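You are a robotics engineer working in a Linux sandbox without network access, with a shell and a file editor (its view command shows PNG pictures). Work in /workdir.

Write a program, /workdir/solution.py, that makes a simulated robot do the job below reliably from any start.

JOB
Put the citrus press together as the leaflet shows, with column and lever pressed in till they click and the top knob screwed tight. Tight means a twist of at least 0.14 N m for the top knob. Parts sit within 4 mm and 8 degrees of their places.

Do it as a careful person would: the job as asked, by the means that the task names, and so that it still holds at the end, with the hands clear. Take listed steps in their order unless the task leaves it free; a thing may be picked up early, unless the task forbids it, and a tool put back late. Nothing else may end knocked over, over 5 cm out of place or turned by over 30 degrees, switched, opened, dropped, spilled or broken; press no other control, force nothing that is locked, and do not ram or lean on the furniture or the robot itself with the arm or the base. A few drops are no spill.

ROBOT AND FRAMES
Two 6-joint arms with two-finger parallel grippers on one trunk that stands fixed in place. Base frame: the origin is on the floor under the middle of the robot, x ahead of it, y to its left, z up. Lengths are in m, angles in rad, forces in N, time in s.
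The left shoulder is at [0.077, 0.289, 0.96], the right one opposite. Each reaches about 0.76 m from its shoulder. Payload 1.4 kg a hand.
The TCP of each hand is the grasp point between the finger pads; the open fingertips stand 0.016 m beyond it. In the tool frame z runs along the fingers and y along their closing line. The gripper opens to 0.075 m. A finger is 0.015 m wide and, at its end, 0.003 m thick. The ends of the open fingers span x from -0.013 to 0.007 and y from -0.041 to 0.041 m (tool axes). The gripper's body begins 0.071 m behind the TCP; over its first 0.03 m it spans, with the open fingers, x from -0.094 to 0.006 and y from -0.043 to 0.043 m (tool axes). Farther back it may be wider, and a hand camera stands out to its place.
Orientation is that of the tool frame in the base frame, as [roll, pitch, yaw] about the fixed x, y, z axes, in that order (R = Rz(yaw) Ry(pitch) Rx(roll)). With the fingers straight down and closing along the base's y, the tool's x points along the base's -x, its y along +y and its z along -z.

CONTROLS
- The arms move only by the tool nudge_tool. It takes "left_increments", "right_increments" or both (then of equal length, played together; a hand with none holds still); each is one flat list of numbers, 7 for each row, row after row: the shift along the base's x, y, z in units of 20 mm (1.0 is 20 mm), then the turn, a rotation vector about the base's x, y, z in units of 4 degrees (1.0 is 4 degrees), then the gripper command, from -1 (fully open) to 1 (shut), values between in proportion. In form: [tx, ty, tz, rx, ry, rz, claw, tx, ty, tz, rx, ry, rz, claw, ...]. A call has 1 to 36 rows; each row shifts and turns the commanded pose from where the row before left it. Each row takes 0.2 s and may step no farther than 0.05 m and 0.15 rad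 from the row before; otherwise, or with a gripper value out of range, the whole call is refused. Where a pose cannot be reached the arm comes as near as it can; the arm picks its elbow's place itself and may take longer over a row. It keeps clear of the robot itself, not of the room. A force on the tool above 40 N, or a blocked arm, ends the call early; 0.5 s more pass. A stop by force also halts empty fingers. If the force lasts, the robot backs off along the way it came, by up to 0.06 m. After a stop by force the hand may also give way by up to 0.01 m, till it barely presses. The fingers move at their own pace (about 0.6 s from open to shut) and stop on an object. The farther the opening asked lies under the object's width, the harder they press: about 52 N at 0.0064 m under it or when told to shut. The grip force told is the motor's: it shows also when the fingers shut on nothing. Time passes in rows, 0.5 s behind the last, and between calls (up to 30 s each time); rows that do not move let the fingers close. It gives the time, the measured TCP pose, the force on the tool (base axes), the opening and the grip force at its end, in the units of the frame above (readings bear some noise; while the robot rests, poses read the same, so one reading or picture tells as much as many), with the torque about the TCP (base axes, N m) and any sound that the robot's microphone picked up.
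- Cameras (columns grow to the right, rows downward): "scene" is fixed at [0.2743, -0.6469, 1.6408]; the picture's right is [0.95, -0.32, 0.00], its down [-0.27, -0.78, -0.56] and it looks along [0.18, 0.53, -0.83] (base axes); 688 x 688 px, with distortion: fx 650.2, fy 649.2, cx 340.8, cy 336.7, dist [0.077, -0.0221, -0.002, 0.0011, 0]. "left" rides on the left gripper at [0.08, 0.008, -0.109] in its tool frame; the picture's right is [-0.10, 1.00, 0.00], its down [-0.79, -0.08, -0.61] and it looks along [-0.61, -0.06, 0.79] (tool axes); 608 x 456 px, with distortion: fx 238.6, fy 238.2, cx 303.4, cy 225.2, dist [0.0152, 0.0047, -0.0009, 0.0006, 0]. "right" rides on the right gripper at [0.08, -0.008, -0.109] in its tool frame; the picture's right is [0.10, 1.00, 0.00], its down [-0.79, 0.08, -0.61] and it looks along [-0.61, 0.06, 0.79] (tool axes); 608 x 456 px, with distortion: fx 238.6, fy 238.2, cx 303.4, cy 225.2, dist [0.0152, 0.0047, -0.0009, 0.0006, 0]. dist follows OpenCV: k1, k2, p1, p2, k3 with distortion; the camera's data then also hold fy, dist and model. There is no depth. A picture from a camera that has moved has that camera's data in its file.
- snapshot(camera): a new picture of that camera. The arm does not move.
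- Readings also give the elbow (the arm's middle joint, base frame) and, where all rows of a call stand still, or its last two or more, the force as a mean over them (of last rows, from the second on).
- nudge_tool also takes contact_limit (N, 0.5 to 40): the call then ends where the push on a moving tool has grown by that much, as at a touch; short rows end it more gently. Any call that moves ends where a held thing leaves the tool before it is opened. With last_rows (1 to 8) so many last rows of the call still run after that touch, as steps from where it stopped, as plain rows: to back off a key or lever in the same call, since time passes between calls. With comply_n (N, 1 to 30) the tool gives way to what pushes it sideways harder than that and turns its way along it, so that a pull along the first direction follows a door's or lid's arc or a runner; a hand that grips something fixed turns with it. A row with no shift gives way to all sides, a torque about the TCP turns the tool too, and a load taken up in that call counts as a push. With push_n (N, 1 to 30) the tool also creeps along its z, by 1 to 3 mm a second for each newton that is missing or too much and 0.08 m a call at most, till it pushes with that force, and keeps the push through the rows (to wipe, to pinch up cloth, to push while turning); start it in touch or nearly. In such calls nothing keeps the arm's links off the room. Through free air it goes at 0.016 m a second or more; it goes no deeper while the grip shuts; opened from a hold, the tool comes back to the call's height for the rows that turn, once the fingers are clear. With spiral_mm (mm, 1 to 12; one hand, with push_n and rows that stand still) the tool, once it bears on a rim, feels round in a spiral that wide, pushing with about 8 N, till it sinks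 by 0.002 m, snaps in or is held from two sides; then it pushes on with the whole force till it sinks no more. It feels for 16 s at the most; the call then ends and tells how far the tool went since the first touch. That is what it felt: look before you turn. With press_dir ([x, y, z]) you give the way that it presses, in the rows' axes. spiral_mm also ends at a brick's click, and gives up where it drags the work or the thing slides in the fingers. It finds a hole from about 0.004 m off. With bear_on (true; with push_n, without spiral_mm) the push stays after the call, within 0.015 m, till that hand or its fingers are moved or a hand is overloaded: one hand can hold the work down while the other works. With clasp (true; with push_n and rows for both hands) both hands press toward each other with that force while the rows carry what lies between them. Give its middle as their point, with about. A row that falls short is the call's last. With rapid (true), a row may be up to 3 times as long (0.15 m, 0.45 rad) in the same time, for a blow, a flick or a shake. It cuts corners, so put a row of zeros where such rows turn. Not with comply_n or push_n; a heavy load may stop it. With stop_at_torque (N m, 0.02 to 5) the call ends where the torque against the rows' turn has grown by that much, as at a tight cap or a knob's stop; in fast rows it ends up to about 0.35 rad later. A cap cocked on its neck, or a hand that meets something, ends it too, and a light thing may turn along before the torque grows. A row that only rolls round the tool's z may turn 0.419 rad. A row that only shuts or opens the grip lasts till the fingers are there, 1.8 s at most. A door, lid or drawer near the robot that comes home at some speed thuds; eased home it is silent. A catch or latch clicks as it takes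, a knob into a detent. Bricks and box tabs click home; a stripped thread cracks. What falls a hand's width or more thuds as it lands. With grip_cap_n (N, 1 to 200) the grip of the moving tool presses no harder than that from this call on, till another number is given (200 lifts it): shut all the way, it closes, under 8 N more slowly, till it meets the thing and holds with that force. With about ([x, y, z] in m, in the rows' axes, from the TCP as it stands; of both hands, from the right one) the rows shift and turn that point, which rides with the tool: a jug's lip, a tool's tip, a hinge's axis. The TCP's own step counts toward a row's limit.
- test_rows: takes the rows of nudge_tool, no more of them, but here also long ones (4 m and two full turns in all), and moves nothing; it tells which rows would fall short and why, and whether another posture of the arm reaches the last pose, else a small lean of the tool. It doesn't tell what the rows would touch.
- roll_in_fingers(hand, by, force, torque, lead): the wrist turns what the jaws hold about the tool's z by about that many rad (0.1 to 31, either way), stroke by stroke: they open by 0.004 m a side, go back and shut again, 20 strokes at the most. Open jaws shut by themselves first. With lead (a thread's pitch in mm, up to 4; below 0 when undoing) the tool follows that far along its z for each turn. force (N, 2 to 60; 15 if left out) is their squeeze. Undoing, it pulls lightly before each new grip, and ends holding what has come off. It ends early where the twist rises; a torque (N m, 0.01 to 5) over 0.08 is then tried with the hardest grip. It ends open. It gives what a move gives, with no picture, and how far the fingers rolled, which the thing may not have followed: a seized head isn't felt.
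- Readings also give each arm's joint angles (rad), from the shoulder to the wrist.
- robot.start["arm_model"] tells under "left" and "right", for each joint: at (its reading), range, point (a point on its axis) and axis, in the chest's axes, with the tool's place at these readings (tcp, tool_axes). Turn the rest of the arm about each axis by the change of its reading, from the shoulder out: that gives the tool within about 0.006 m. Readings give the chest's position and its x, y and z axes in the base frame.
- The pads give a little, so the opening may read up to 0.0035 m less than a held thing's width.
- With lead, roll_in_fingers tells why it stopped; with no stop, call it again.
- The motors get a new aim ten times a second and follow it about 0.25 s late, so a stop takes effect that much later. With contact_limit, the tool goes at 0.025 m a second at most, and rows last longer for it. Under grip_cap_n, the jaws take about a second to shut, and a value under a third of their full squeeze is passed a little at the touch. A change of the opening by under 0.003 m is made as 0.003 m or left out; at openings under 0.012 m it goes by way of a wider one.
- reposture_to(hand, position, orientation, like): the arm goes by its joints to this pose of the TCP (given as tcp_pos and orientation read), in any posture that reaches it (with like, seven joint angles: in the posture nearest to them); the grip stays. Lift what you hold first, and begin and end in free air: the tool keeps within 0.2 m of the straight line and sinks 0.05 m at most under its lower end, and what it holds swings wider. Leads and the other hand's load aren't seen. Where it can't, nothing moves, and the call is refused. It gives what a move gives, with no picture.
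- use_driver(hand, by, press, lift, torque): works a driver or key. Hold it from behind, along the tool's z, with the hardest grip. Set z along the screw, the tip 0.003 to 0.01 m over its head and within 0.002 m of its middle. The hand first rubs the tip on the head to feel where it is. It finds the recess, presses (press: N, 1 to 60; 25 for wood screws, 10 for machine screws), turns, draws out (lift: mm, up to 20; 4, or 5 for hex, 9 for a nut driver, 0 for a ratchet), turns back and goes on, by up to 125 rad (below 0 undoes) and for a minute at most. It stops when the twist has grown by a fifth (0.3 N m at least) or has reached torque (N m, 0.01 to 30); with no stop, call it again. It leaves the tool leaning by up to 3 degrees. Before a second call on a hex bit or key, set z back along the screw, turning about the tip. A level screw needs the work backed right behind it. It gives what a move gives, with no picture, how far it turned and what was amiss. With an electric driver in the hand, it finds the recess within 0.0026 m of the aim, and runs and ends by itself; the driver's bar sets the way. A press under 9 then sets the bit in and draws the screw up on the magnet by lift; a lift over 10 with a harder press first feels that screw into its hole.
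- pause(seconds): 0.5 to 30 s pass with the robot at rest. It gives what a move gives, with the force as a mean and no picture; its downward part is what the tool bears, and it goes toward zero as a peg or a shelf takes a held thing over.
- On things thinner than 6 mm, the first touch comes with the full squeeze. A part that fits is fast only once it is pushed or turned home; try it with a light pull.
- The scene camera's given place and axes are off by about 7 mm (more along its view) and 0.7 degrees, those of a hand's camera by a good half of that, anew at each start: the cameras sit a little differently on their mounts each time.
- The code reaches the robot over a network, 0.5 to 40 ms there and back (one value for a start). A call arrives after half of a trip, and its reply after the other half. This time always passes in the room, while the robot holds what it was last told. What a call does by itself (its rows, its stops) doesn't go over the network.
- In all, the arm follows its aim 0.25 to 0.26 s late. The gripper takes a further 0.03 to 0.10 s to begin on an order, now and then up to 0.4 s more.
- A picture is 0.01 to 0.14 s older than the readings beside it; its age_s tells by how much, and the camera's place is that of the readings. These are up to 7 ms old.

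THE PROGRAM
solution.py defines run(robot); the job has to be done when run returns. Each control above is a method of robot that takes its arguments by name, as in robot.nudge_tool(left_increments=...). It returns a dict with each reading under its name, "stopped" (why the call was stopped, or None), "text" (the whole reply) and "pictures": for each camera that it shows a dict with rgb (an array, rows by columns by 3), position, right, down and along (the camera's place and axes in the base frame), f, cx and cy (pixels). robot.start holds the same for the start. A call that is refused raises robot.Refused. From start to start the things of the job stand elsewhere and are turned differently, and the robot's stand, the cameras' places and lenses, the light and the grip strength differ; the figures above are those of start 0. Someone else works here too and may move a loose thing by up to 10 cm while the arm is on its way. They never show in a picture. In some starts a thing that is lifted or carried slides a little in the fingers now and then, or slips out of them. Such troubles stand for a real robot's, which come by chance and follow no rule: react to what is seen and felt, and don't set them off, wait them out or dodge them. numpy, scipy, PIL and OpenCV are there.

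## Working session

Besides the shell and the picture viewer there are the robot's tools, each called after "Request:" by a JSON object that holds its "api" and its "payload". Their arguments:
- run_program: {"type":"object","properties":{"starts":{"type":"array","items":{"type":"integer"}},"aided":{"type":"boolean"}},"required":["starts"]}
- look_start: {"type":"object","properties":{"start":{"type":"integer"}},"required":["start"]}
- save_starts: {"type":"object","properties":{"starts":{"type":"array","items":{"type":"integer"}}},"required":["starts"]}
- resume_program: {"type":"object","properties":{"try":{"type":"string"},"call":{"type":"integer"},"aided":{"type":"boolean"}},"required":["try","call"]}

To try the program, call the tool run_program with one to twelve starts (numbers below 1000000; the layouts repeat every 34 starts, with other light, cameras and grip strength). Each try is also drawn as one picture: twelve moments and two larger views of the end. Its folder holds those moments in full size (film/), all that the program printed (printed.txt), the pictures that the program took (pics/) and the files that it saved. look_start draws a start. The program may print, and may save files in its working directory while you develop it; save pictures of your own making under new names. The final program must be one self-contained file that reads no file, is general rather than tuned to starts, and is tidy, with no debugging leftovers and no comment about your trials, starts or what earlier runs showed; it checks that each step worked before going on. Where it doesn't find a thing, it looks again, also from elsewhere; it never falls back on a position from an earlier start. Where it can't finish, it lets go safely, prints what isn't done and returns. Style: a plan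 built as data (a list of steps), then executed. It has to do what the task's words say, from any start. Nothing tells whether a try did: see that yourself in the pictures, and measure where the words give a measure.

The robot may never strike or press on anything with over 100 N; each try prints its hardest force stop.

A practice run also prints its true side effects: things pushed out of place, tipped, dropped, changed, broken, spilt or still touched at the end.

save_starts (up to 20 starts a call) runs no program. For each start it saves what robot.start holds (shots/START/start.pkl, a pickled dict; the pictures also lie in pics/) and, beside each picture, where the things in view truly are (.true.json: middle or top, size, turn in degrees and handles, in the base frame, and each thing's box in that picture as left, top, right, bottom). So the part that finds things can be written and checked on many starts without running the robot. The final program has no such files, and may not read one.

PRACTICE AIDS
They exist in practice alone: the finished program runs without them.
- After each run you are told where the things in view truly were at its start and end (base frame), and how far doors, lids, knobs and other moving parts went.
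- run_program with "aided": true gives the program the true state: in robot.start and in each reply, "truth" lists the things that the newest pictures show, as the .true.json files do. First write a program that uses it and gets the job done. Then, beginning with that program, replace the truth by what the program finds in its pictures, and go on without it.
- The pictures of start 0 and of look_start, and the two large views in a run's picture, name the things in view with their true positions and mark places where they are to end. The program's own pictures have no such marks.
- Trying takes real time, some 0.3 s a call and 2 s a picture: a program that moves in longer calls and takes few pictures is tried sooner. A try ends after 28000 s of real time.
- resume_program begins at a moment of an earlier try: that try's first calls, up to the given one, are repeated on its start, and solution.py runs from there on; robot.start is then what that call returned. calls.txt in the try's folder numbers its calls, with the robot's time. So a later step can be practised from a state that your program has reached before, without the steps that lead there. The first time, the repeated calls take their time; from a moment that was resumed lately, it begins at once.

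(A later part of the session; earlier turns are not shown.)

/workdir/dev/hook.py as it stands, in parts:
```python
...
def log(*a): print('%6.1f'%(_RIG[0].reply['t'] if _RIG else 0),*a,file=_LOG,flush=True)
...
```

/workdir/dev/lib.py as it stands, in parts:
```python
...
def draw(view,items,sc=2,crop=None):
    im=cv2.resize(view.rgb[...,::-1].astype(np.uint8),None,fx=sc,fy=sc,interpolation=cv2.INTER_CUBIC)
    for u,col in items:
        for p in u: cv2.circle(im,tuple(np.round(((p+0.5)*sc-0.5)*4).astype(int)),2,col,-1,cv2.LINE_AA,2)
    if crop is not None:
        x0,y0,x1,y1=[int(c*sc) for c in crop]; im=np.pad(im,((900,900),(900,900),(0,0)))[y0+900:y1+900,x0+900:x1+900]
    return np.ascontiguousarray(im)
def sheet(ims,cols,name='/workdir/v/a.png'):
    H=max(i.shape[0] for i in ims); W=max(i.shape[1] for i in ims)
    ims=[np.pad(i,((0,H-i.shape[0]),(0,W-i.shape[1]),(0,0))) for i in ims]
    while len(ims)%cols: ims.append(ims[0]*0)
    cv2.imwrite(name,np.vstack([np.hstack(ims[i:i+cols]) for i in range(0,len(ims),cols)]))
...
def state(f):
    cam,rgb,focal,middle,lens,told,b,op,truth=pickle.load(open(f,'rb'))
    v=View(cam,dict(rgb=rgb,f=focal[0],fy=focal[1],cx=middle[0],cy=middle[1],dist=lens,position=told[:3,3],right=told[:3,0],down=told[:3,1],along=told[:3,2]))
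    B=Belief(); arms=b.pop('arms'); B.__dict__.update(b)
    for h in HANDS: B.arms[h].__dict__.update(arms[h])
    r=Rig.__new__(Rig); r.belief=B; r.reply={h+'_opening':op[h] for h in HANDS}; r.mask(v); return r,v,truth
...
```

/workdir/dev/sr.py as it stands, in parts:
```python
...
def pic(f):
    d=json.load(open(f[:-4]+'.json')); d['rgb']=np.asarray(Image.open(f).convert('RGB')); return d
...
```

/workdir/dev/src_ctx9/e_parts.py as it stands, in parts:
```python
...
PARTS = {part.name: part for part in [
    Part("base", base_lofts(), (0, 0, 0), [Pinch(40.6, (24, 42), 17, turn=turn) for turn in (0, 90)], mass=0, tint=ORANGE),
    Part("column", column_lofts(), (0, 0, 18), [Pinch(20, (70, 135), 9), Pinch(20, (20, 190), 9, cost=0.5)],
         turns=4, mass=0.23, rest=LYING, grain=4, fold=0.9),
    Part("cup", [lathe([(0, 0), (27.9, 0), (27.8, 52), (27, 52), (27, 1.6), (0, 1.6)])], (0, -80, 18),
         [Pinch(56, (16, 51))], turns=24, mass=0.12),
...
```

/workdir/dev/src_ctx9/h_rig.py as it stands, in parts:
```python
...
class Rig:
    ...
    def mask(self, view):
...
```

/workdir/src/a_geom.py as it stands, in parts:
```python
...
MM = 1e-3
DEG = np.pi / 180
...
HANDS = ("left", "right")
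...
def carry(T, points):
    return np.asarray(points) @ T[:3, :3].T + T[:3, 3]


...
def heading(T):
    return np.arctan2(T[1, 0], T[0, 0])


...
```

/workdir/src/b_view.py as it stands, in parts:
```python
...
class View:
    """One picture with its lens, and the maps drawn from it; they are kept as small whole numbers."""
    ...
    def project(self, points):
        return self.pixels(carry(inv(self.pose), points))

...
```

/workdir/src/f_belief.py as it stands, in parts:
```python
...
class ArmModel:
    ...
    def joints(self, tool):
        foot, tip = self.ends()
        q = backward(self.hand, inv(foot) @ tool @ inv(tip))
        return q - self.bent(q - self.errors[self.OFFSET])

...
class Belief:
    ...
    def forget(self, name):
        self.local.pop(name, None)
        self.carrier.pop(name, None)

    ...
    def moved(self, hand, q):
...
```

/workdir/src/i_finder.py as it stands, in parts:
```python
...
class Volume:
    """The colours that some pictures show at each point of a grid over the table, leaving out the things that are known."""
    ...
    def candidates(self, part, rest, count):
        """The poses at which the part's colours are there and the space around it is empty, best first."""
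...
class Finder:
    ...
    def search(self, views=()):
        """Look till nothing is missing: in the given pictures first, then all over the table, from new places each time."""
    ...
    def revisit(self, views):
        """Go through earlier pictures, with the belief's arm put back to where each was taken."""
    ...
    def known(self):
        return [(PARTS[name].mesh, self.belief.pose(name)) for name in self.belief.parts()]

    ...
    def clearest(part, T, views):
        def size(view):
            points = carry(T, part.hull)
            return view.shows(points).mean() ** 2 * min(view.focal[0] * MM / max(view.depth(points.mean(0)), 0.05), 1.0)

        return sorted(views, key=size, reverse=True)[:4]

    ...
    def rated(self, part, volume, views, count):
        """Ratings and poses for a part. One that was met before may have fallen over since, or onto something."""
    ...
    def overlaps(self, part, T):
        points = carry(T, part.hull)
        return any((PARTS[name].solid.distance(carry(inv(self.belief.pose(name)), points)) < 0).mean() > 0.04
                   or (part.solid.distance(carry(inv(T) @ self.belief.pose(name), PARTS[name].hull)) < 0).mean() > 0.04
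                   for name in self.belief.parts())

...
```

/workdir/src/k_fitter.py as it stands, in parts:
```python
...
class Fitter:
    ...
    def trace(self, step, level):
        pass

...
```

View /workdir/v/a.png

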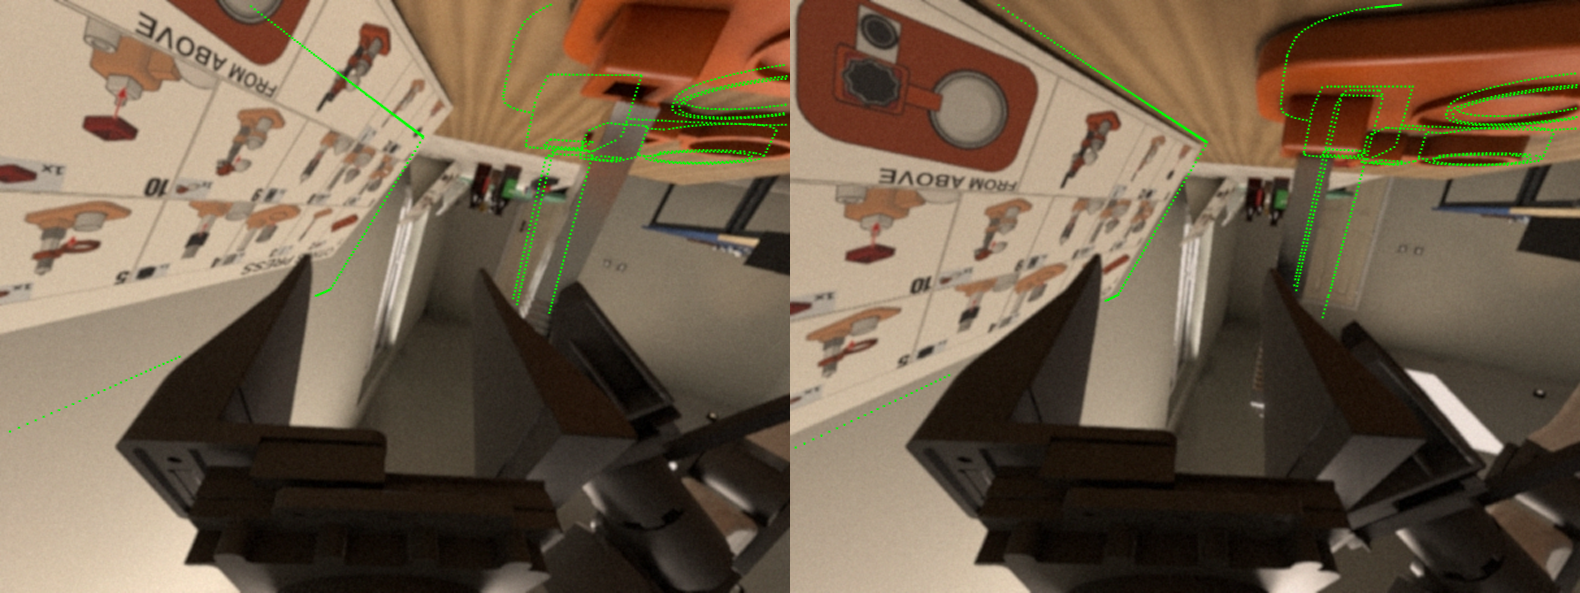

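```bash
cd /workdir/dev && python - <<'E'
import pickle,numpy as np
np.set_printoptions(precision=4,suppress=True)
for n in (54,73):
    cam,rgb,focal,middle,lens,told,b,op,truth=pickle.load(open(f'../runs/046_start49/o/{n:04d}_right.pkl','rb'))
    print(n,told[:3,3],told[:3,2],b['arms']['right']['q'],b['arms']['right']['errors'][:6])
E
ls ../runs/046_start49/pics | wc -l;  ls ../runs/046_start49/pics | sed -n 30,60p | tr '\n' ' '
```

```text
54 [ 0.6289 -0.2906  0.8142] [0.2353 0.9318 0.2764] [ 0.0041  1.3054  0.5731  0.6675  1.1082 -0.856 ] [-0.0026 -0.0205  0.0109 -0.1142  0.0163  0.0181]
73 [ 0.6248 -0.2897  0.809 ] [0.2387 0.9322 0.2722] [ 0.0062  1.3036  0.5939  0.6717  1.1092 -0.8611] [-0.0026 -0.0205  0.0109 -0.1142  0.0163  0.0181]
454
033_left.png 036_left.json 036_left.png 040_right.json 040_right.png 042_right.json 042_right.png 045_scene.json 045_scene.png 047_scene.json 047_scene.png 052_left.json 052_left.png 055_left.json 055_left.png 059_left.json 059_left.png 062_left.json 062_left.png 064_left.json 064_left.png 067_right.json 067_right.png 089_right.json 089_right.png 090_left.json 090_left.png 096_scene.json 096_scene.png 098_left.json 098_left.png 
```

```bash
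cd /workdir && cat runs/046_start49/pics/067_right.json | tr -d ' \n'; echo; cat runs/046_start49/pics/089_right.json | tr -d ' \n'; echo; python - <<'E'
import cv2,numpy as np,glob,json
a=cv2.imread('runs/046_start49/pics/067_right.png');b=cv2.imread('runs/046_start49/pics/089_right.png')
cv2.imwrite('v/a.png',np.hstack([a,b]))
ages=[json.load(open(f)).get('age_s') for f in glob.glob('runs/046_start49/pics/*.json')]
print(sorted(a for a in ages if a is not None)[-10:])
E
```

```text
{"position":[0.6289,-0.2906,0.8142],"right":[-0.9672,0.2525,-0.0279],"down":[-0.0958,-0.2607,0.9607],"along":[0.2353,0.9318,0.2764],"f":238.6,"cx":303.4,"cy":225.2,"fy":238.2,"dist":[0.0152,0.0047,-0.0009,0.0006,0],"model":"radial","age_s":0.034}
{"position":[0.6248,-0.2897,0.809],"right":[-0.968,0.2508,-0.01],"down":[-0.0776,-0.2611,0.9622],"along":[0.2387,0.9322,0.2723],"f":238.6,"cx":303.4,"cy":225.2,"fy":238.2,"dist":[0.0152,0.0047,-0.0009,0.0006,0],"model":"radial","age_s":0.024}
[0.094, 0.094, 0.095, 0.101, 0.101, 0.105, 0.106, 0.107, 0.108, 0.108]
```

View /workdir/v/a.png

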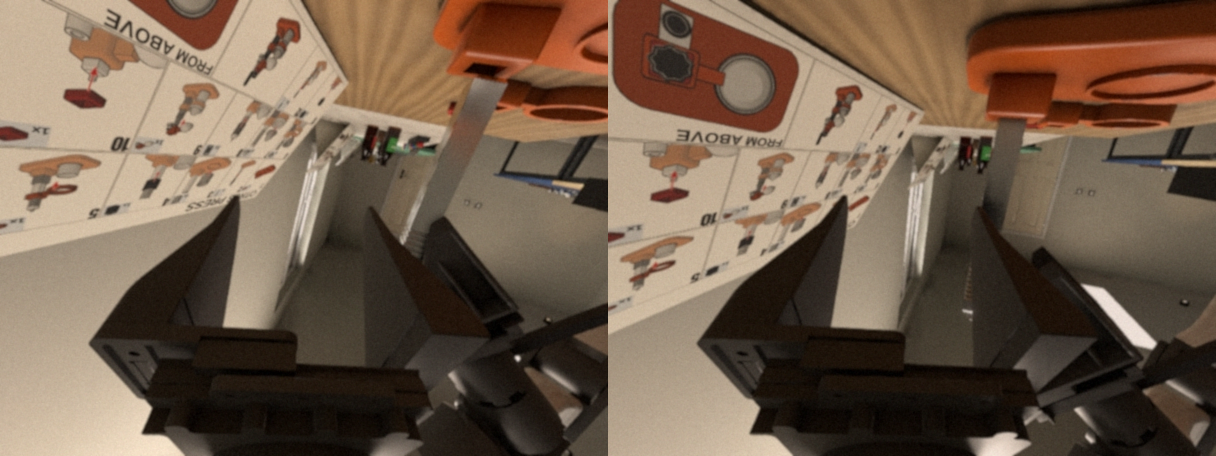

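```bash
cd /workdir && python - <<'E'
import re,glob
tot=0
for f in sorted(glob.glob('runs/04*/log.txt')):
    for l in open(f):
        m=re.search(r' look (\d+) (\w+) (.*)',l)
        if not m: continue
        fits=re.findall(r'(\w+)(!?):([\d.]+)/([\d.]+)',m[3]); tot+=1
        if len(fits)>=2 and sum(float(x[2])>0.5 and not x[1] for x in fits)==0: print(f[5:17],l.strip()[:150])
print(tot)
E
```

```text
045_start59/ 351.8  look 212 left hea:0.37/1.8 fun!:0.04/0.6 str!:0.28/2.3
045_start64/ 294.2  look 145 right spa!:0.11/1.7 spr:0.37/0.3
045_start64/ 417.5  look 204 right spr:0.49/1.5 spa!:0.09/1.5
046_start49/ 131.4  look 54 right lea!:0.03/0.9 bas!:0.13/1.5 rin!:0.25/4.3 col!:0.07/1.8
3378
```

```bash
cd /workdir && W=130 dev/lg 046_start49 '===== spring' 75 | grep -v -E "settle|  z 10[34]| z 104 "; cat dev/t35.py
```

```text
 561.2 ===== spring
 561.2 look 321 scene lea:0.81/1.3 bas:0.76/0.2 hea:0.65/0.2 rin:0.62/0.2 col:0.51/0.1 fun:0.72/0.2 str:0.68/0.1 lev:0.63/0.1 spa:
 561.2 best spring right skew 0 cost 0.4 final True w 36 at [ 0. -8. 38.2] pick (33, 55) place (1, 55) [594.7 -68.1] calls 0
 573.2 look 325 right lea:0.73/0.9 bas:0.50/1.1 rin:0.62/0.6 cup:0.58/0.4 fun:0.58/0.7 spr:0.33/2.5 spa:0.81/0.2 kno:0.53/1.1 buf:
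 575.8 look 328 right lea:0.65/1.7 bas:0.43/1.1 spr:0.34/0.8 cup:0.73/0.5 rin:0.51/0.2 kno:0.48/1.3 fun:0.52/0.1 spa:0.61/0.1 buf:
 581.4 look 332 right lea:0.66/0.6 bas:0.54/0.9 rin:0.58/1.2 cup:0.57/1.2 fun:0.47/0.4 spr:0.40/1.6 col:0.42/0.1 spa:0.80/0.0 kno:
 581.4 take spring opening 34.3 inhand [-0.2 -0.1 -2.5 -1.8 0.3 0.3] F [ 1.3 2.7 -1.4] dz 3.7 calls 11
 581.4 best spring right skew 0 cost 0.2 final True w 36 at [-0.2 -8.1 35.7] pick (32, 55) place (16, 53) [594.7 -68.1] calls 0
 591.0 look 335 right lea:0.76/0.9 col:0.47/1.1 spr:0.38/2.0
 592.2 look 337 right lea:0.70/3.4 col:0.34/3.8 spr:0.37/1.4
 597.6 watch True [-76.2 259. 72.9] calls 1
 597.6 look 339 left lea:0.72/0.8 col:0.41/0.5 str:0.54/0.5 hea:0.50/0.6 spr!:0.23/1.0 fun:0.83/0.6 rin:0.64/0.1 kno:0.57/0.1 lev:
 600.6 z 109 off [ 1.2 0.4 111.7 0. -0.4 0.1] F [-3.9 -1.3 -0.7] push 0
 616.2 look 351 right lea:0.75/0.8 spr:0.39/0.9 col:0.47/0.7
 616.2 look 352 left lea:0.72/1.4 hea:0.52/0.5 col:0.41/0.5 str:0.57/0.5 fun:0.81/0.7 spr!:0.24/2.7 kno:0.54/0.1 lev:0.57/0.5
 628.1 watch True [-348.4 -10.7 -92.9] calls 2
 628.1 look 355 left lea:0.70/1.0 str:0.62/1.3 col:0.80/0.3 fun:0.64/0.8 spr:0.42/0.9
 630.2 z 109 off [ 0.4 0.7 111.7 0.2 -0.5 -0. ] F [7.3 3.6 1.5] push 0
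 646.1 look 366 right lea:0.77/1.0 spr:0.40/1.4 col:0.47/2.8
 646.1 look 367 left lea:0.70/0.4 str:0.60/0.2 col:0.80/0.4 fun:0.67/0.6 spr:0.42/1.1
 657.0 watch True [-17. 218.3 26.9] calls 2
 657.0 look 370 left lea:0.72/1.1 col:0.36/1.3 spr!:0.21/1.2 hea:0.55/0.9 lev:0.51/0.4
 662.2 z 109 off [ 0.8 0.5 109.9 0.1 -0.2 0.1] F [-1.4 0. -1.2] push 0
 677.9 look 385 right lea:0.76/1.2 col:0.42/3.2 spr:0.36/2.3
 677.9 look 386 left lea:0.73/0.6 col:0.34/1.4 hea:0.55/0.3 spr!:0.30/1.6 lev:0.59/0.3
 687.7 watch True [-349.2 -9.9 -95.8] calls 1
 687.7 look 388 left lea:0.70/0.7 str:0.57/0.6 col:0.78/0.3 fun:0.54/1.1 spr:0.39/0.9
 692.6 z 109 off [ -1.6 -0.1 110.6 -0.1 0.1 0. ] F [2. 0.1 0.2] push 0
 708.2 SNAG the spring does not go in
 715.2 look 406 scene lea:0.82/1.0 bas:0.75/0.2 hea:0.66/0.1 rin:0.64/0.2 fun:0.77/0.3 str:0.71/0.2 col:0.52/0.1 lev:0.62/0.1 spa:
 716.7 best spring right skew 0 cost 0.4 final True w 36 at [-0.6 -7.8 41. ] pick (17, 49) place (32, 50) [594.7 -68.2] calls 0
 718.3 look 409 right lea:0.71/0.9 spr:0.35/0.7 col:0.42/1.9
 719.8 look 411 right lea:0.78/1.3 col:0.49/0.9 spr:0.37/0.6 buf:0.73/0.7
 724.8 watch True [-132.4 237.4 73. ] calls 1
 724.8 look 413 left lea:0.74/0.5 col:0.44/1.5 hea:0.51/0.6 str:0.53/0.2 spr!:0.27/1.6 kno:0.55/0.4 fun:0.74/0.8 rin:0.75/0.1 lev:
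 727.0 z 109 off [ 0.5 0.5 110.6 0.1 -0.3 0.2] F [-9.5 -3.1 -2.3] push 0
from lib import *
run,name=sys.argv[1:3]
for k in sys.argv[3:]:
    r,v,t=state(glob.glob(f'/workdir/runs/{run}/o/{int(k):04d}_*.pkl')[0]); B=r.belief; r.missed=dict.fromkeys(PARTS,0)
    r.study(v,only=[n for n in B.parts() if n!=name]); v.pose=B.pose(v.camera+' camera')
    covers=[(PARTS[o].mesh,B.pose(o)) for o in B.parts() if o!=name]; _,doubt=B.between(name,v.camera+' camera'); tool=B.pose(B.carrier[name]); res=[]; t0=time.time()
    for dx,dz in itertools.product((-10,-5,0,5,10),repeat=2):
        T=tool@shift(dx*MM,0,dz*MM)@B.local[name]; f=Fit(v,PARTS[name].mesh,T,doubt+B.slid(name,3),covers)
        tt=tw(B.local[name],inv(tool)@f.pose); res.append((round(f.support,2),(dx,dz),np.round(tt[[0,2,4]]).tolist()))
    print(k,v.camera,'%.1fs'%(time.time()-t0),[x for x in res if x[1]==(0,0)],sorted(res,reverse=True)[:5])
```

```bash
cd /workdir/dev && python t35.py 046_start49 spring 332 335 339 352 355 370 386 413 2>&1 | cut -c1-260
```

```text
332 right 3.6s [(np.float64(0.41), (0, 0), [-3.0, 1.0, -2.0])] [(np.float64(0.46), (0, -5), [1.0, -7.0, 0.0]), (np.float64(0.46), (0, -10), [2.0, -8.0, 0.0]), (np.float64(0.45), (5, -10), [2.0, -8.0, 0.0]), (np.float64(0.43), (5, 0), [6.0, -2.0, 0.0]), (np.flo
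335 right 3.5s [(np.float64(0.41), (0, 0), [3.0, 3.0, 4.0])] [(np.float64(0.41), (5, 10), [8.0, 9.0, 3.0]), (np.float64(0.41), (0, 5), [1.0, 6.0, 3.0]), (np.float64(0.41), (0, 0), [3.0, 3.0, 4.0]), (np.float64(0.4), (10, 10), [9.0, 7.0, 3.0]), (np.float64(0.4)
339 left 1.8s [(np.float64(0.32), (0, 0), [10.0, -6.0, 2.0])] [(np.float64(0.38), (0, -5), [6.0, -10.0, 3.0]), (np.float64(0.38), (0, -10), [1.0, -14.0, 2.0]), (np.float64(0.37), (5, -5), [7.0, -11.0, 3.0]), (np.float64(0.37), (5, -10), [7.0, -11.0, 3.0]), (np
352 left 1.8s [(np.float64(0.28), (0, 0), [9.0, -10.0, 13.0])] [(np.float64(0.38), (5, -10), [6.0, -11.0, 2.0]), (np.float64(0.37), (0, -10), [0.0, -15.0, 3.0]), (np.float64(0.37), (-5, -10), [0.0, -16.0, 3.0]), (np.float64(0.36), (0, -5), [6.0, -11.0, 2.0]), 
355 left 1.7s [(np.float64(0.45), (0, 0), [0.0, -1.0, 2.0])] [(np.float64(0.48), (-10, -5), [-6.0, -3.0, 1.0]), (np.float64(0.47), (-5, 0), [-5.0, -3.0, 1.0]), (np.float64(0.47), (-5, -10), [-3.0, -5.0, -0.0]), (np.float64(0.47), (-10, 0), [-8.0, -1.0, 0.0]), 
370 left 2.5s [(np.float64(0.39), (0, 0), [10.0, -9.0, 4.0])] [(np.float64(0.42), (5, -10), [5.0, -11.0, -1.0]), (np.float64(0.41), (10, -10), [5.0, -10.0, -2.0]), (np.float64(0.41), (0, -10), [5.0, -14.0, 4.0]), (np.float64(0.4), (-5, -5), [4.0, -13.0, 4.0]),
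386 left 2.5s [(np.float64(0.35), (0, 0), [6.0, -8.0, 4.0])] [(np.float64(0.43), (0, -10), [4.0, -8.0, -2.0]), (np.float64(0.42), (5, -10), [4.0, -8.0, -2.0]), (np.float64(0.41), (10, -10), [4.0, -7.0, -3.0]), (np.float64(0.4), (-5, -10), [-2.0, -13.0, -1.0]),
413 left 1.9s [(np.float64(0.35), (0, 0), [7.0, -6.0, 6.0])] [(np.float64(0.41), (-5, -10), [-1.0, -11.0, -1.0]), (np.float64(0.4), (0, -10), [-1.0, -11.0, -2.0]), (np.float64(0.39), (-5, -5), [-1.0, -11.0, 0.0]), (np.float64(0.39), (-10, -5), [-1.0, -11.0, 1.
```

```bash
cd /workdir && W=150 dev/lg 046_start513 '===== head' 30 | cut -c1-170; ls runs/046_start513/ runs/046_start513/film | tr '\n' ' '; cat dev/sr.py dev/t22.py
```

```text
1294.2 ===== head
1294.2 look 688 scene lea:0.66/0.5 bas:0.75/0.1 hea:0.60/0.1 rin:0.61/0.2 fun:0.70/0.1 str:0.63/0.2 col:0.47/0.1 cup:0.55/0.2 lev!:0.03/0.1 spr:0.55/0
1294.2 doubted lever
1328.2 admit lever [ 473.9 -353.8 750.9] up [1. 0. 0.] calls 0
1328.2 search done calls 0
1328.2 best head right skew 0 cost 2.6 final True w 40 at [ 0. -25. 29.] pick (103, 25) place (13, 25) [492.1 -29.8] calls 0
1340.7 look 703 right lea:0.91/0.7 hea:0.68/0.8 lev:0.77/1.9 bas:0.76/0.4 kno:0.64/0.3 cup:0.75/0.2
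1342.2 settle True [-1. -0.3 1.2 -0. -0.1 0.2] bias [-0.9 2.1 -0.4 0.5 -1.5 0. ] calls 0
1342.2 look 705 right lea:0.91/0.6 hea:0.66/0.7 lev:0.75/1.3 bas:0.83/0.2 kno:0.62/0.4
1343.7 settle True [-1.1 -0.4 1. -0.1 -0.1 0.1] bias [-0.9 2.1 -0.4 0.5 -1.5 0. ] calls 0
1346.2 look 709 right lea:0.92/0.9 hea:0.56/0.7 lev:0.73/1.1 bas:0.62/1.0 kno:0.60/0.5 rin:0.76/0.1 spr!:0.23/0.2
1346.2 take head opening 39.6 inhand [-0.1 0.7 -0.1 0.9 0.2 -0.2] F [-0.6 0.4 -4.8] dz 10.1 calls 10
1346.2 best head right skew 0 cost 0.6 final True w 40 at [ -0.1 -24.3 28.9] pick (102, 25) place (13, 26) [492.1 -29.8] calls 0
1349.9 DROPPED head from [ 415.4 -344.5 815.1] opening 0.0
1349.9 SNAG dropped for practice
1486.2 SNAG not found: head
1509.5 among head 0.23913965048394348
1509.5 find_among head False calls 0
1610.3 SNAG not found: head
1633.7 among head 0.2596661185418512
1633.7 find_among head False calls 0
1749.3 SNAG not found: head
1773.9 among head 0.24707156810638448
1773.9 find_among head False calls 0
1886.8 SNAG not found: head
1910.0 among head 0.25866665390320376
1910.0 find_among head False calls 0
2020.5 SNAG not found: head
2045.2 among head 0.23198795510260162
2045.2 find_among head False calls 0
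runs/046_start513/: calls.txt cp_118.pkl cp_149.pkl cp_256.pkl cp_316.pkl cp_35.pkl cp_37.pkl cp_373.pkl cp_426.pkl cp_687.pkl film film.png log.txt moves.txt o pics printed.txt solution.py  runs/046_start513/film: 00_0s.png 01_190s.png 02_360s.png 03_669s.png 04_1147s.png 05_1419s.png 06_1550s.png 07_1761s.png 08_1956s.png 09_2123s.png 10_2182s.png 11_2297s.png # offline replay of a run's first tours: sr.py RUN [first picture index]
from lib import *
import re
from PIL import Image
def pic(f):
    d=json.load(open(f[:-4]+'.json')); d['rgb']=np.asarray(Image.open(f).convert('RGB')); return d
def tour_of(run,skip=0):
    R='/workdir/runs/'+run; fs=sorted(glob.glob(R+'/pics/*.png'),key=lambda f:int(f.split('/')[-1].split('_')[0]))
    snaps=[int(l.split()[0]) for l in open(R+'/calls.txt') if 'snapshot' in l]
    mv=[(int(l.split()[1]),l.split()[2],np.array(re.search(r'\[(.*?)\]',l).group(1).split(),float)) for l in open(R+'/moves.txt')]
    r=Rig.__new__(Rig); r.belief=B=Belief(); r.reply={h+'_opening':0.075 for h in HANDS}; r.missed=dict.fromkeys(PARTS,0)
    for h in HANDS: B.moved(h,PARKED[h])
    for f in fs[:3]: r.mount(View(f.split('_')[-1][:-4],pic(f)))
    views=[]
    for f,n in list(zip(fs[3:],snaps))[9*skip:9*skip+9]:
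        for h in HANDS: B.moved(h,[q for k,hh,q in mv if k<n and hh==h[0]][-1])
        v=View(f.split('_')[-1][:-4],pic(f)); v.posture=r.joints(v.camera) if v.camera in HANDS else None; r.mask(v); views.append(v)
    return r,views
if __name__=='__main__':
  for skip in map(int,sys.argv[2:]):
    r,views=tour_of(sys.argv[1],skip); F=Finder(r); part=PARTS['base']
    for v in F.revisit(views):
        for T in Volume([v],[],0.008,0.05).candidates(part,part.rest,2):
            fit=Fit(v,part.mesh,T,spread_of((10,10,6),(2,2,10))); print(skip,v.camera,carry(T,part.mesh.centre)*1e3,round(heading(T)/DEG),fit.seen,'%.2f'%fit.support,np.r_[fit.twist[:3]*1e3,fit.twist[3:]/DEG])
from sr import *
part=PARTS['base']
for run in sys.argv[1:]:
    r,views=tour_of(run,0); F=Finder(r); B=layout(int(run.split('start')[1])%34)['base']; out=[]
    C=[(v,Volume([v],[],0.008,0.05).candidates(part,part.rest,3)) for v in F.revisit(views)]
    for d in (spread_of((10,10,6),(2,2,10)),spread_of((17,17,6),(2,2,13))):
        o=[]
        for v,Ts in C:
            for T in Ts:
                fit=Fit(v,part.mesh,T,d); g=gap(level(fit),B); o.append((fit.support*min(fit.seen,150),fit.support,g[0]<0.06 and g[1]<0.25,id(v)))
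        o.sort(reverse=True); out.append('best %.2f %s views ok %d worst-false %.2f'%(o[0][1],o[0][2],len({x[3] for x in o if x[2] and x[1]>0.55}),max(x[1] for x in o if not x[2])))
    print(run,' | '.join(out),flush=True)
```

```bash
cd /workdir && ls runs/046_start513/pics/*.png | awk -F/ '{print $4}' | awk -F_ '$1>850 && $1<935' | tr '\n' ' '; grep -n snapshot runs/046_start513/calls.txt | awk '$2>1340 && $2<1490' | tr '\n' ';'
```

```text
852_right.png 854_right.png 856_right.png 858_scene.png 860_left.png 862_left.png 864_left.png 866_left.png 869_right.png 871_right.png 873_right.png 875_right.png 877_scene.png 879_left.png 881_left.png 883_left.png 885_left.png 888_right.png 890_right.png 892_right.png 894_right.png 898_scene.png 900_left.png 903_right.png 905_right.png 907_scene.png 909_left.png 911_left.png 913_left.png 915_left.png 918_right.png 920_right.png 922_right.png 924_right.png 926_scene.png 928_left.png 930_left.png 932_left.png 934_left.png 703:703 1340.7 s snapshot;705:705 1342.3 s snapshot;709:709 1346.2 s snapshot;718:718 1359.4 s snapshot;720:720 1365.8 s snapshot;723:723 1375.3 s snapshot;725:725 1377.7 s snapshot;727:727 1384.1 s snapshot;729:729 1387.6 s snapshot;731:731 1389.2 s snapshot;733:733 1394.7 s snapshot;735:735 1397.4 s snapshot;738:738 1403.4 s snapshot;740:740 1405.7 s snapshot;742:742 1408.6 s snapshot;744:744 1411.4 s snapshot;746:746 1419.1 s snapshot;748:748 1423.0 s snapshot;750:750 1426.5 s snapshot;752:752 1429.3 s snapshot;754:754 1431.8 s snapshot;757:757 1438.5 s snapshot;759:759 1441.2 s snapshot;761:761 1445.6 s snapshot;763:763 1447.7 s snapshot;765:765 1457.3 s snapshot;767:767 1460.4 s snapshot;769:769 1463.1 s snapshot;771:771 1466.2 s snapshot;773:773 1469.5 s snapshot;776:776 1477.6 s snapshot;778:778 1480.5 s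 snapshot;780:780 1483.5 s snapshot;782:782 1486.2 s snapshot;
```

```bash
cd /workdir && python - <<'E'
import cv2,numpy as np
P='runs/046_start513/pics/'
ims=[cv2.imread(P+f) for f in ('903_right.png','905_right.png')]
ims=[cv2.resize(i[:300],None,fx=1.3,fy=1.3) for i in ims]
cv2.imwrite('v/a.png',np.hstack(ims))
E
```

```text
(no output)
```

View /workdir/v/a.png

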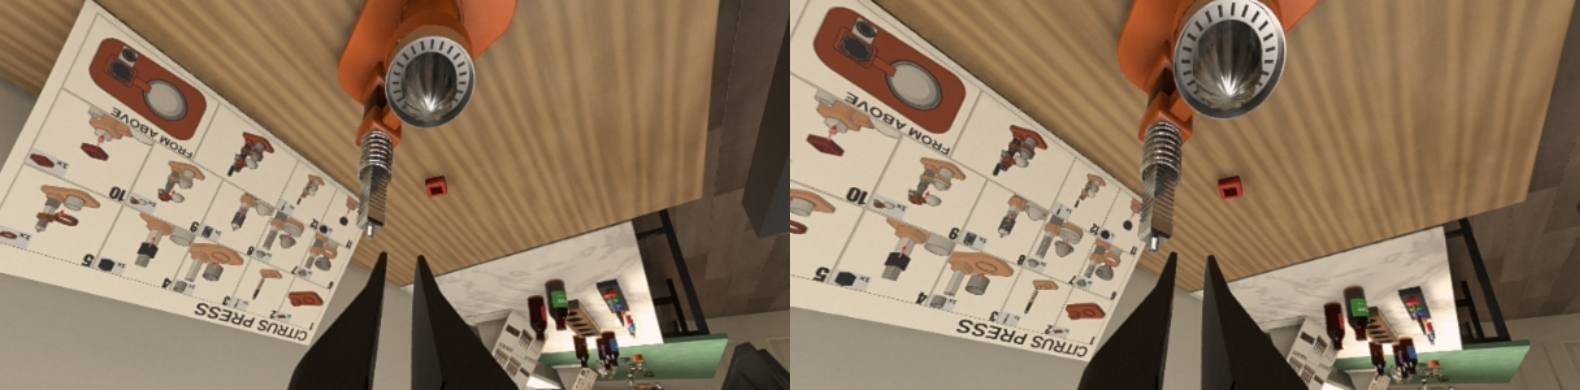

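```bash
cd /workdir && python - <<'E'
import cv2,numpy as np
P='runs/046_start513/pics/'
ims=[cv2.imread(P+f) for f in ('918_right.png','924_right.png')]
ims=[cv2.resize(i[:300],None,fx=1.3,fy=1.3) for i in ims]
cv2.imwrite('v/a.png',np.hstack(ims))
E
```

```text
(no output)
```

View /workdir/v/a.png

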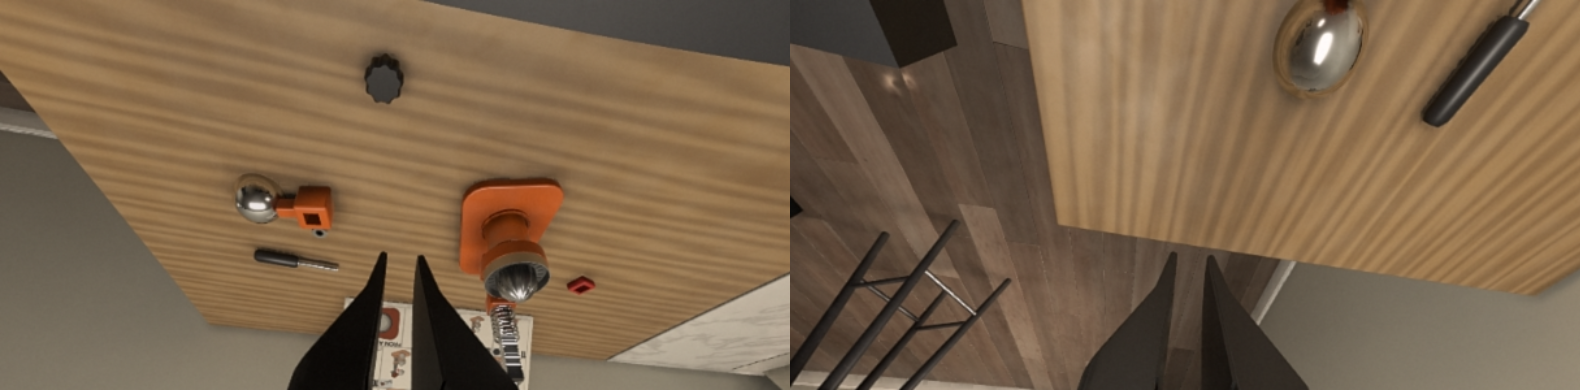

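```bash
cd /workdir/dev && cat > rs.py <<'E'
# replay of a search: state(run, look) + views of snapshot calls a..b
from sr import *
def replay(run,look,a,b):
    R='/workdir/runs/'+run; fs=sorted(glob.glob(R+'/pics/*.png'),key=lambda f:int(f.split('/')[-1].split('_')[0]))
    snaps=[int(l.split()[0]) for l in open(R+'/calls.txt') if 'snapshot' in l]
    mv=[(int(l.split()[1]),l.split()[2],np.array(re.search(r'\[(.*?)\]',l).group(1).split(),float),float(re.search(r' op (\S+)',l)[1])) for l in open(R+'/moves.txt')]
    r,_,_=state(glob.glob(f'{R}/o/{look:04d}_*.pkl')[0]); B=r.belief; r.missed=dict.fromkeys(PARTS,0)
    for h in HANDS: B.arms[h].mass=B.arms[h].load=0
    views=[]; fs=fs[len(fs)-len(snaps):]
    for f,n in zip(fs,snaps):
        if not a<=n<=b: continue
        for h in HANDS:
            m=[x for x in mv if x[0]<n and x[1]==h[0]][-1]; B.moved(h,m[2]); r.reply[h+'_opening']=m[3]*MM
        v=View(f.split('_')[-1][:-4],pic(f)); v.posture=r.joints(v.camera) if v.camera in HANDS else None; r.mask(v); v.n=n
        if v.tints is not None: views.append(v)
    F=Finder(r); F.met=set(PARTS)
    return r,F,views
if __name__=='__main__':
    run,look,a,b,name=sys.argv[1:6]
    r,F,views=replay(run,int(look),int(a),int(b)); r.belief.forget(name); part=PARTS[name]
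    print([(v.n,v.camera) for v in views])
    vol=Volume(list(F.revisit(views)),F.known(),0.005,0.065)
    for rest in part.falls:
        for T in vol.candidates(part,rest,8): print('cand',rest[2,:3],carry(T,part.mesh.centre)*1e3,round(heading(T)/DEG))
    O=sorted(F.rated(part,vol,views,8),key=lambda o:-o[0])
    for rating,T in O[:6]: print('%.2f'%rating,carry(T,part.mesh.centre)*1e3,T[2,:3],round(heading(T)/DEG),F.overlaps(part,T))
    if O:
        T=O[0][1]; sheet([draw(v,[(v.project(carry(T,v.trace(part.mesh,T).points)),(0,255,0))],2,np.r_[v.project(carry(T,part.mesh.centre))-95,v.project(carry(T,part.mesh.centre))+95].round()) for v in F.clearest(part,T,views)],4)
E
python rs.py 046_start513 709 718 725 head 2>&1 | cut -c1-200; python rs.py 046_start513 709 727 744 head 2>&1 | cut -c1-200
```

```text
[(718, 'scene'), (720, 'left'), (723, 'right'), (725, 'right')]
cand [0. 0. 1.] [ 435.  -360.   762.5] 8
cand [0. 0. 1.] [ 465.  -305.   762.5] 92
cand [0. 0. 1.] [ 395.  -385.   762.5] 84
cand [0. 0. 1.] [ 380.  -315.   762.5] -100
cand [0. 0. 1.] [ 405.  -270.   762.5] -167
cand [0. 0. 1.] [ 460.  -345.   762.5] 42
cand [0. 0. 1.] [ 400.  -340.   762.5] -50
cand [0. 0. 1.] [ 385.  -290.   762.5] -134
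cand [ 0.    0.07 -1.  ] [ 410.   -360.    760.65] 176
cand [ 0.    0.07 -1.  ] [ 380.   -310.    760.65] 92
cand [ 0.    0.07 -1.  ] [ 420.   -270.    760.65] 17
cand [ 0.    0.07 -1.  ] [ 435.   -355.    760.65] -167
cand [ 0.    0.07 -1.  ] [ 390.   -345.    760.65] 142
cand [ 0.    0.07 -1.  ] [ 465.   -315.    760.65] -84
cand [ 0.    0.07 -1.  ] [ 420.   -385.    760.65] -176
cand [ 0.    0.07 -1.  ] [ 390.   -285.    760.65] 59
1.10 [ 434.77 -362.88  762.5 ] [0. 0. 1.] 8 True
0.48 [ 435.   -355.    760.65] [ 0.    0.07 -1.  ] -167 False
0.46 [ 405.  -270.   762.5] [0. 0. 1.] -167 False
0.45 [ 420.   -270.    760.65] [ 0.    0.07 -1.  ] 17 False
0.42 [ 465.  -305.   762.5] [0. 0. 1.] 92 True
0.40 [ 465.   -315.    760.65] [ 0.    0.07 -1.  ] -84 False
[(727, 'scene'), (729, 'left'), (731, 'left'), (733, 'left'), (735, 'left'), (738, 'right'), (740, 'right'), (742, 'right'), (744, 'right')]
cand [0. 0. 1.] [ 435.  -360.   762.5] 8
cand [0. 0. 1.] [ 400.  -410.   762.5] 126
cand [0. 0. 1.] [ 465.  -305.   762.5] 92
cand [0. 0. 1.] [ 400.  -385.   762.5] 84
cand [0. 0. 1.] [ 465.  -330.   762.5] 59
cand [0. 0. 1.] [ 465.  -380.   762.5] -50
cand [0. 0. 1.] [ 380.  -325.   762.5] -92
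cand [0. 0. 1.] [ 405.  -350.   762.5] -42
cand [ 0.    0.07 -1.  ] [ 415.   -365.    760.65] 176
cand [ 0.    0.07 -1.  ] [ 380.   -310.    760.65] 92
cand [ 0.    0.07 -1.  ] [ 410.   -340.    760.65] 176
cand [ 0.    0.07 -1.  ] [ 425.   -275.    760.65] 8
cand [ 0.    0.07 -1.  ] [ 380.   -335.    760.65] 117
cand [ 0.    0.07 -1.  ] [ 400.   -280.    760.65] 50
cand [ 0.    0.07 -1.  ] [ 395.   -410.    760.65] -109
cand [ 0.    0.07 -1.  ] [ 465.   -320.    760.65] -84
1.06 [ 439.49 -362.11  762.5 ] [0. 0. 1.] 8 True
0.42 [ 425.   -275.    760.65] [ 0.    0.07 -1.  ] 8 False
0.41 [ 465.   -320.    760.65] [ 0.    0.07 -1.  ] -84 False
0.39 [ 380.  -325.   762.5] [0. 0. 1.] -92 False
0.38 [ 415.   -365.    760.65] [ 0.    0.07 -1.  ] 176 False
0.37 [ 465.  -305.   762.5] [0. 0. 1.] 92 True
```

```bash
cd /workdir && for d in runs/04[1-6]_start*; do grep -E -A4 "SNAG the .* slipped|SNAG.*held thing left" $d/log.txt | grep -E "SNAG|admit|find_among" | tr -s ' ' | cut -c1-110 | sed "s|^|$(basename $d) |"; done
```

```text
041_start46  123.7 SNAG stopped in row 1 (left hand): the held thing left the tool; the commanded pose is now the measured
041_start46  146.7 admit column [278.1 34.4 750. ] up [1. 0. 0.] cpu 0.0 calls 0
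041_start46  408.4 SNAG the ring arm slipped out of the fingers
041_start46  433.9 find_among ring arm False cpu 2.5 calls 0
041_start46  565.1 SNAG not found: ring arm
041_start46  684.4 SNAG not found: ring arm
044_start19  177.7 SNAG stopped in row 7 (right hand): the held thing left the tool; the commanded pose is now the measure
044_start19  200.8 admit cup [ 501.6 -138.4 766. ] up [0. 0. 1.] cpu 0.0 calls 0
044_start19  228.6 SNAG the cup slipped out of the fingers
044_start19  256.1 admit cup [ 481.4 -141.7 766. ] up [0. 0. 1.] cpu 0.0 calls 0
044_start19  414.9 SNAG the ring arm slipped out of the fingers
044_start19  440.2 admit ring arm [242. 63.5 753.5] up [0. 0. 1.] cpu 0.0 calls 0
045_start19  353.9 SNAG stopped in row 5 (left hand): the held thing left the tool; the commanded pose is now the measured
045_start19  380.3 admit funnel [ 249.1 -296.5 765.3] up [-0.5 -0.4 0.8] cpu 0.0 calls 0
045_start53  162.9 SNAG the cup slipped out of the fingers
045_start53  184.1 admit cup [ 510.2 -200.5 766. ] up [0. 0. 1.] cpu 0.0 calls 0
045_start64  111.2 SNAG the column slipped out of the fingers
045_start64  136.3 admit column [261.9 140.9 750. ] up [1. 0. 0.] cpu 0.0 calls 0
045_start65  569.9 SNAG the head slipped out of the fingers
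045_start65  594.7 admit head [ 481.2 -372.3 762.5] up [0. 0. 1.] cpu 0.0 calls 0
046_start513  334.1 SNAG the spacer slipped out of the fingers
046_start513  359.5 admit spacer [487.7 202.6 755. ] up [1. 0. 0.] cpu 0.0 calls 0
```

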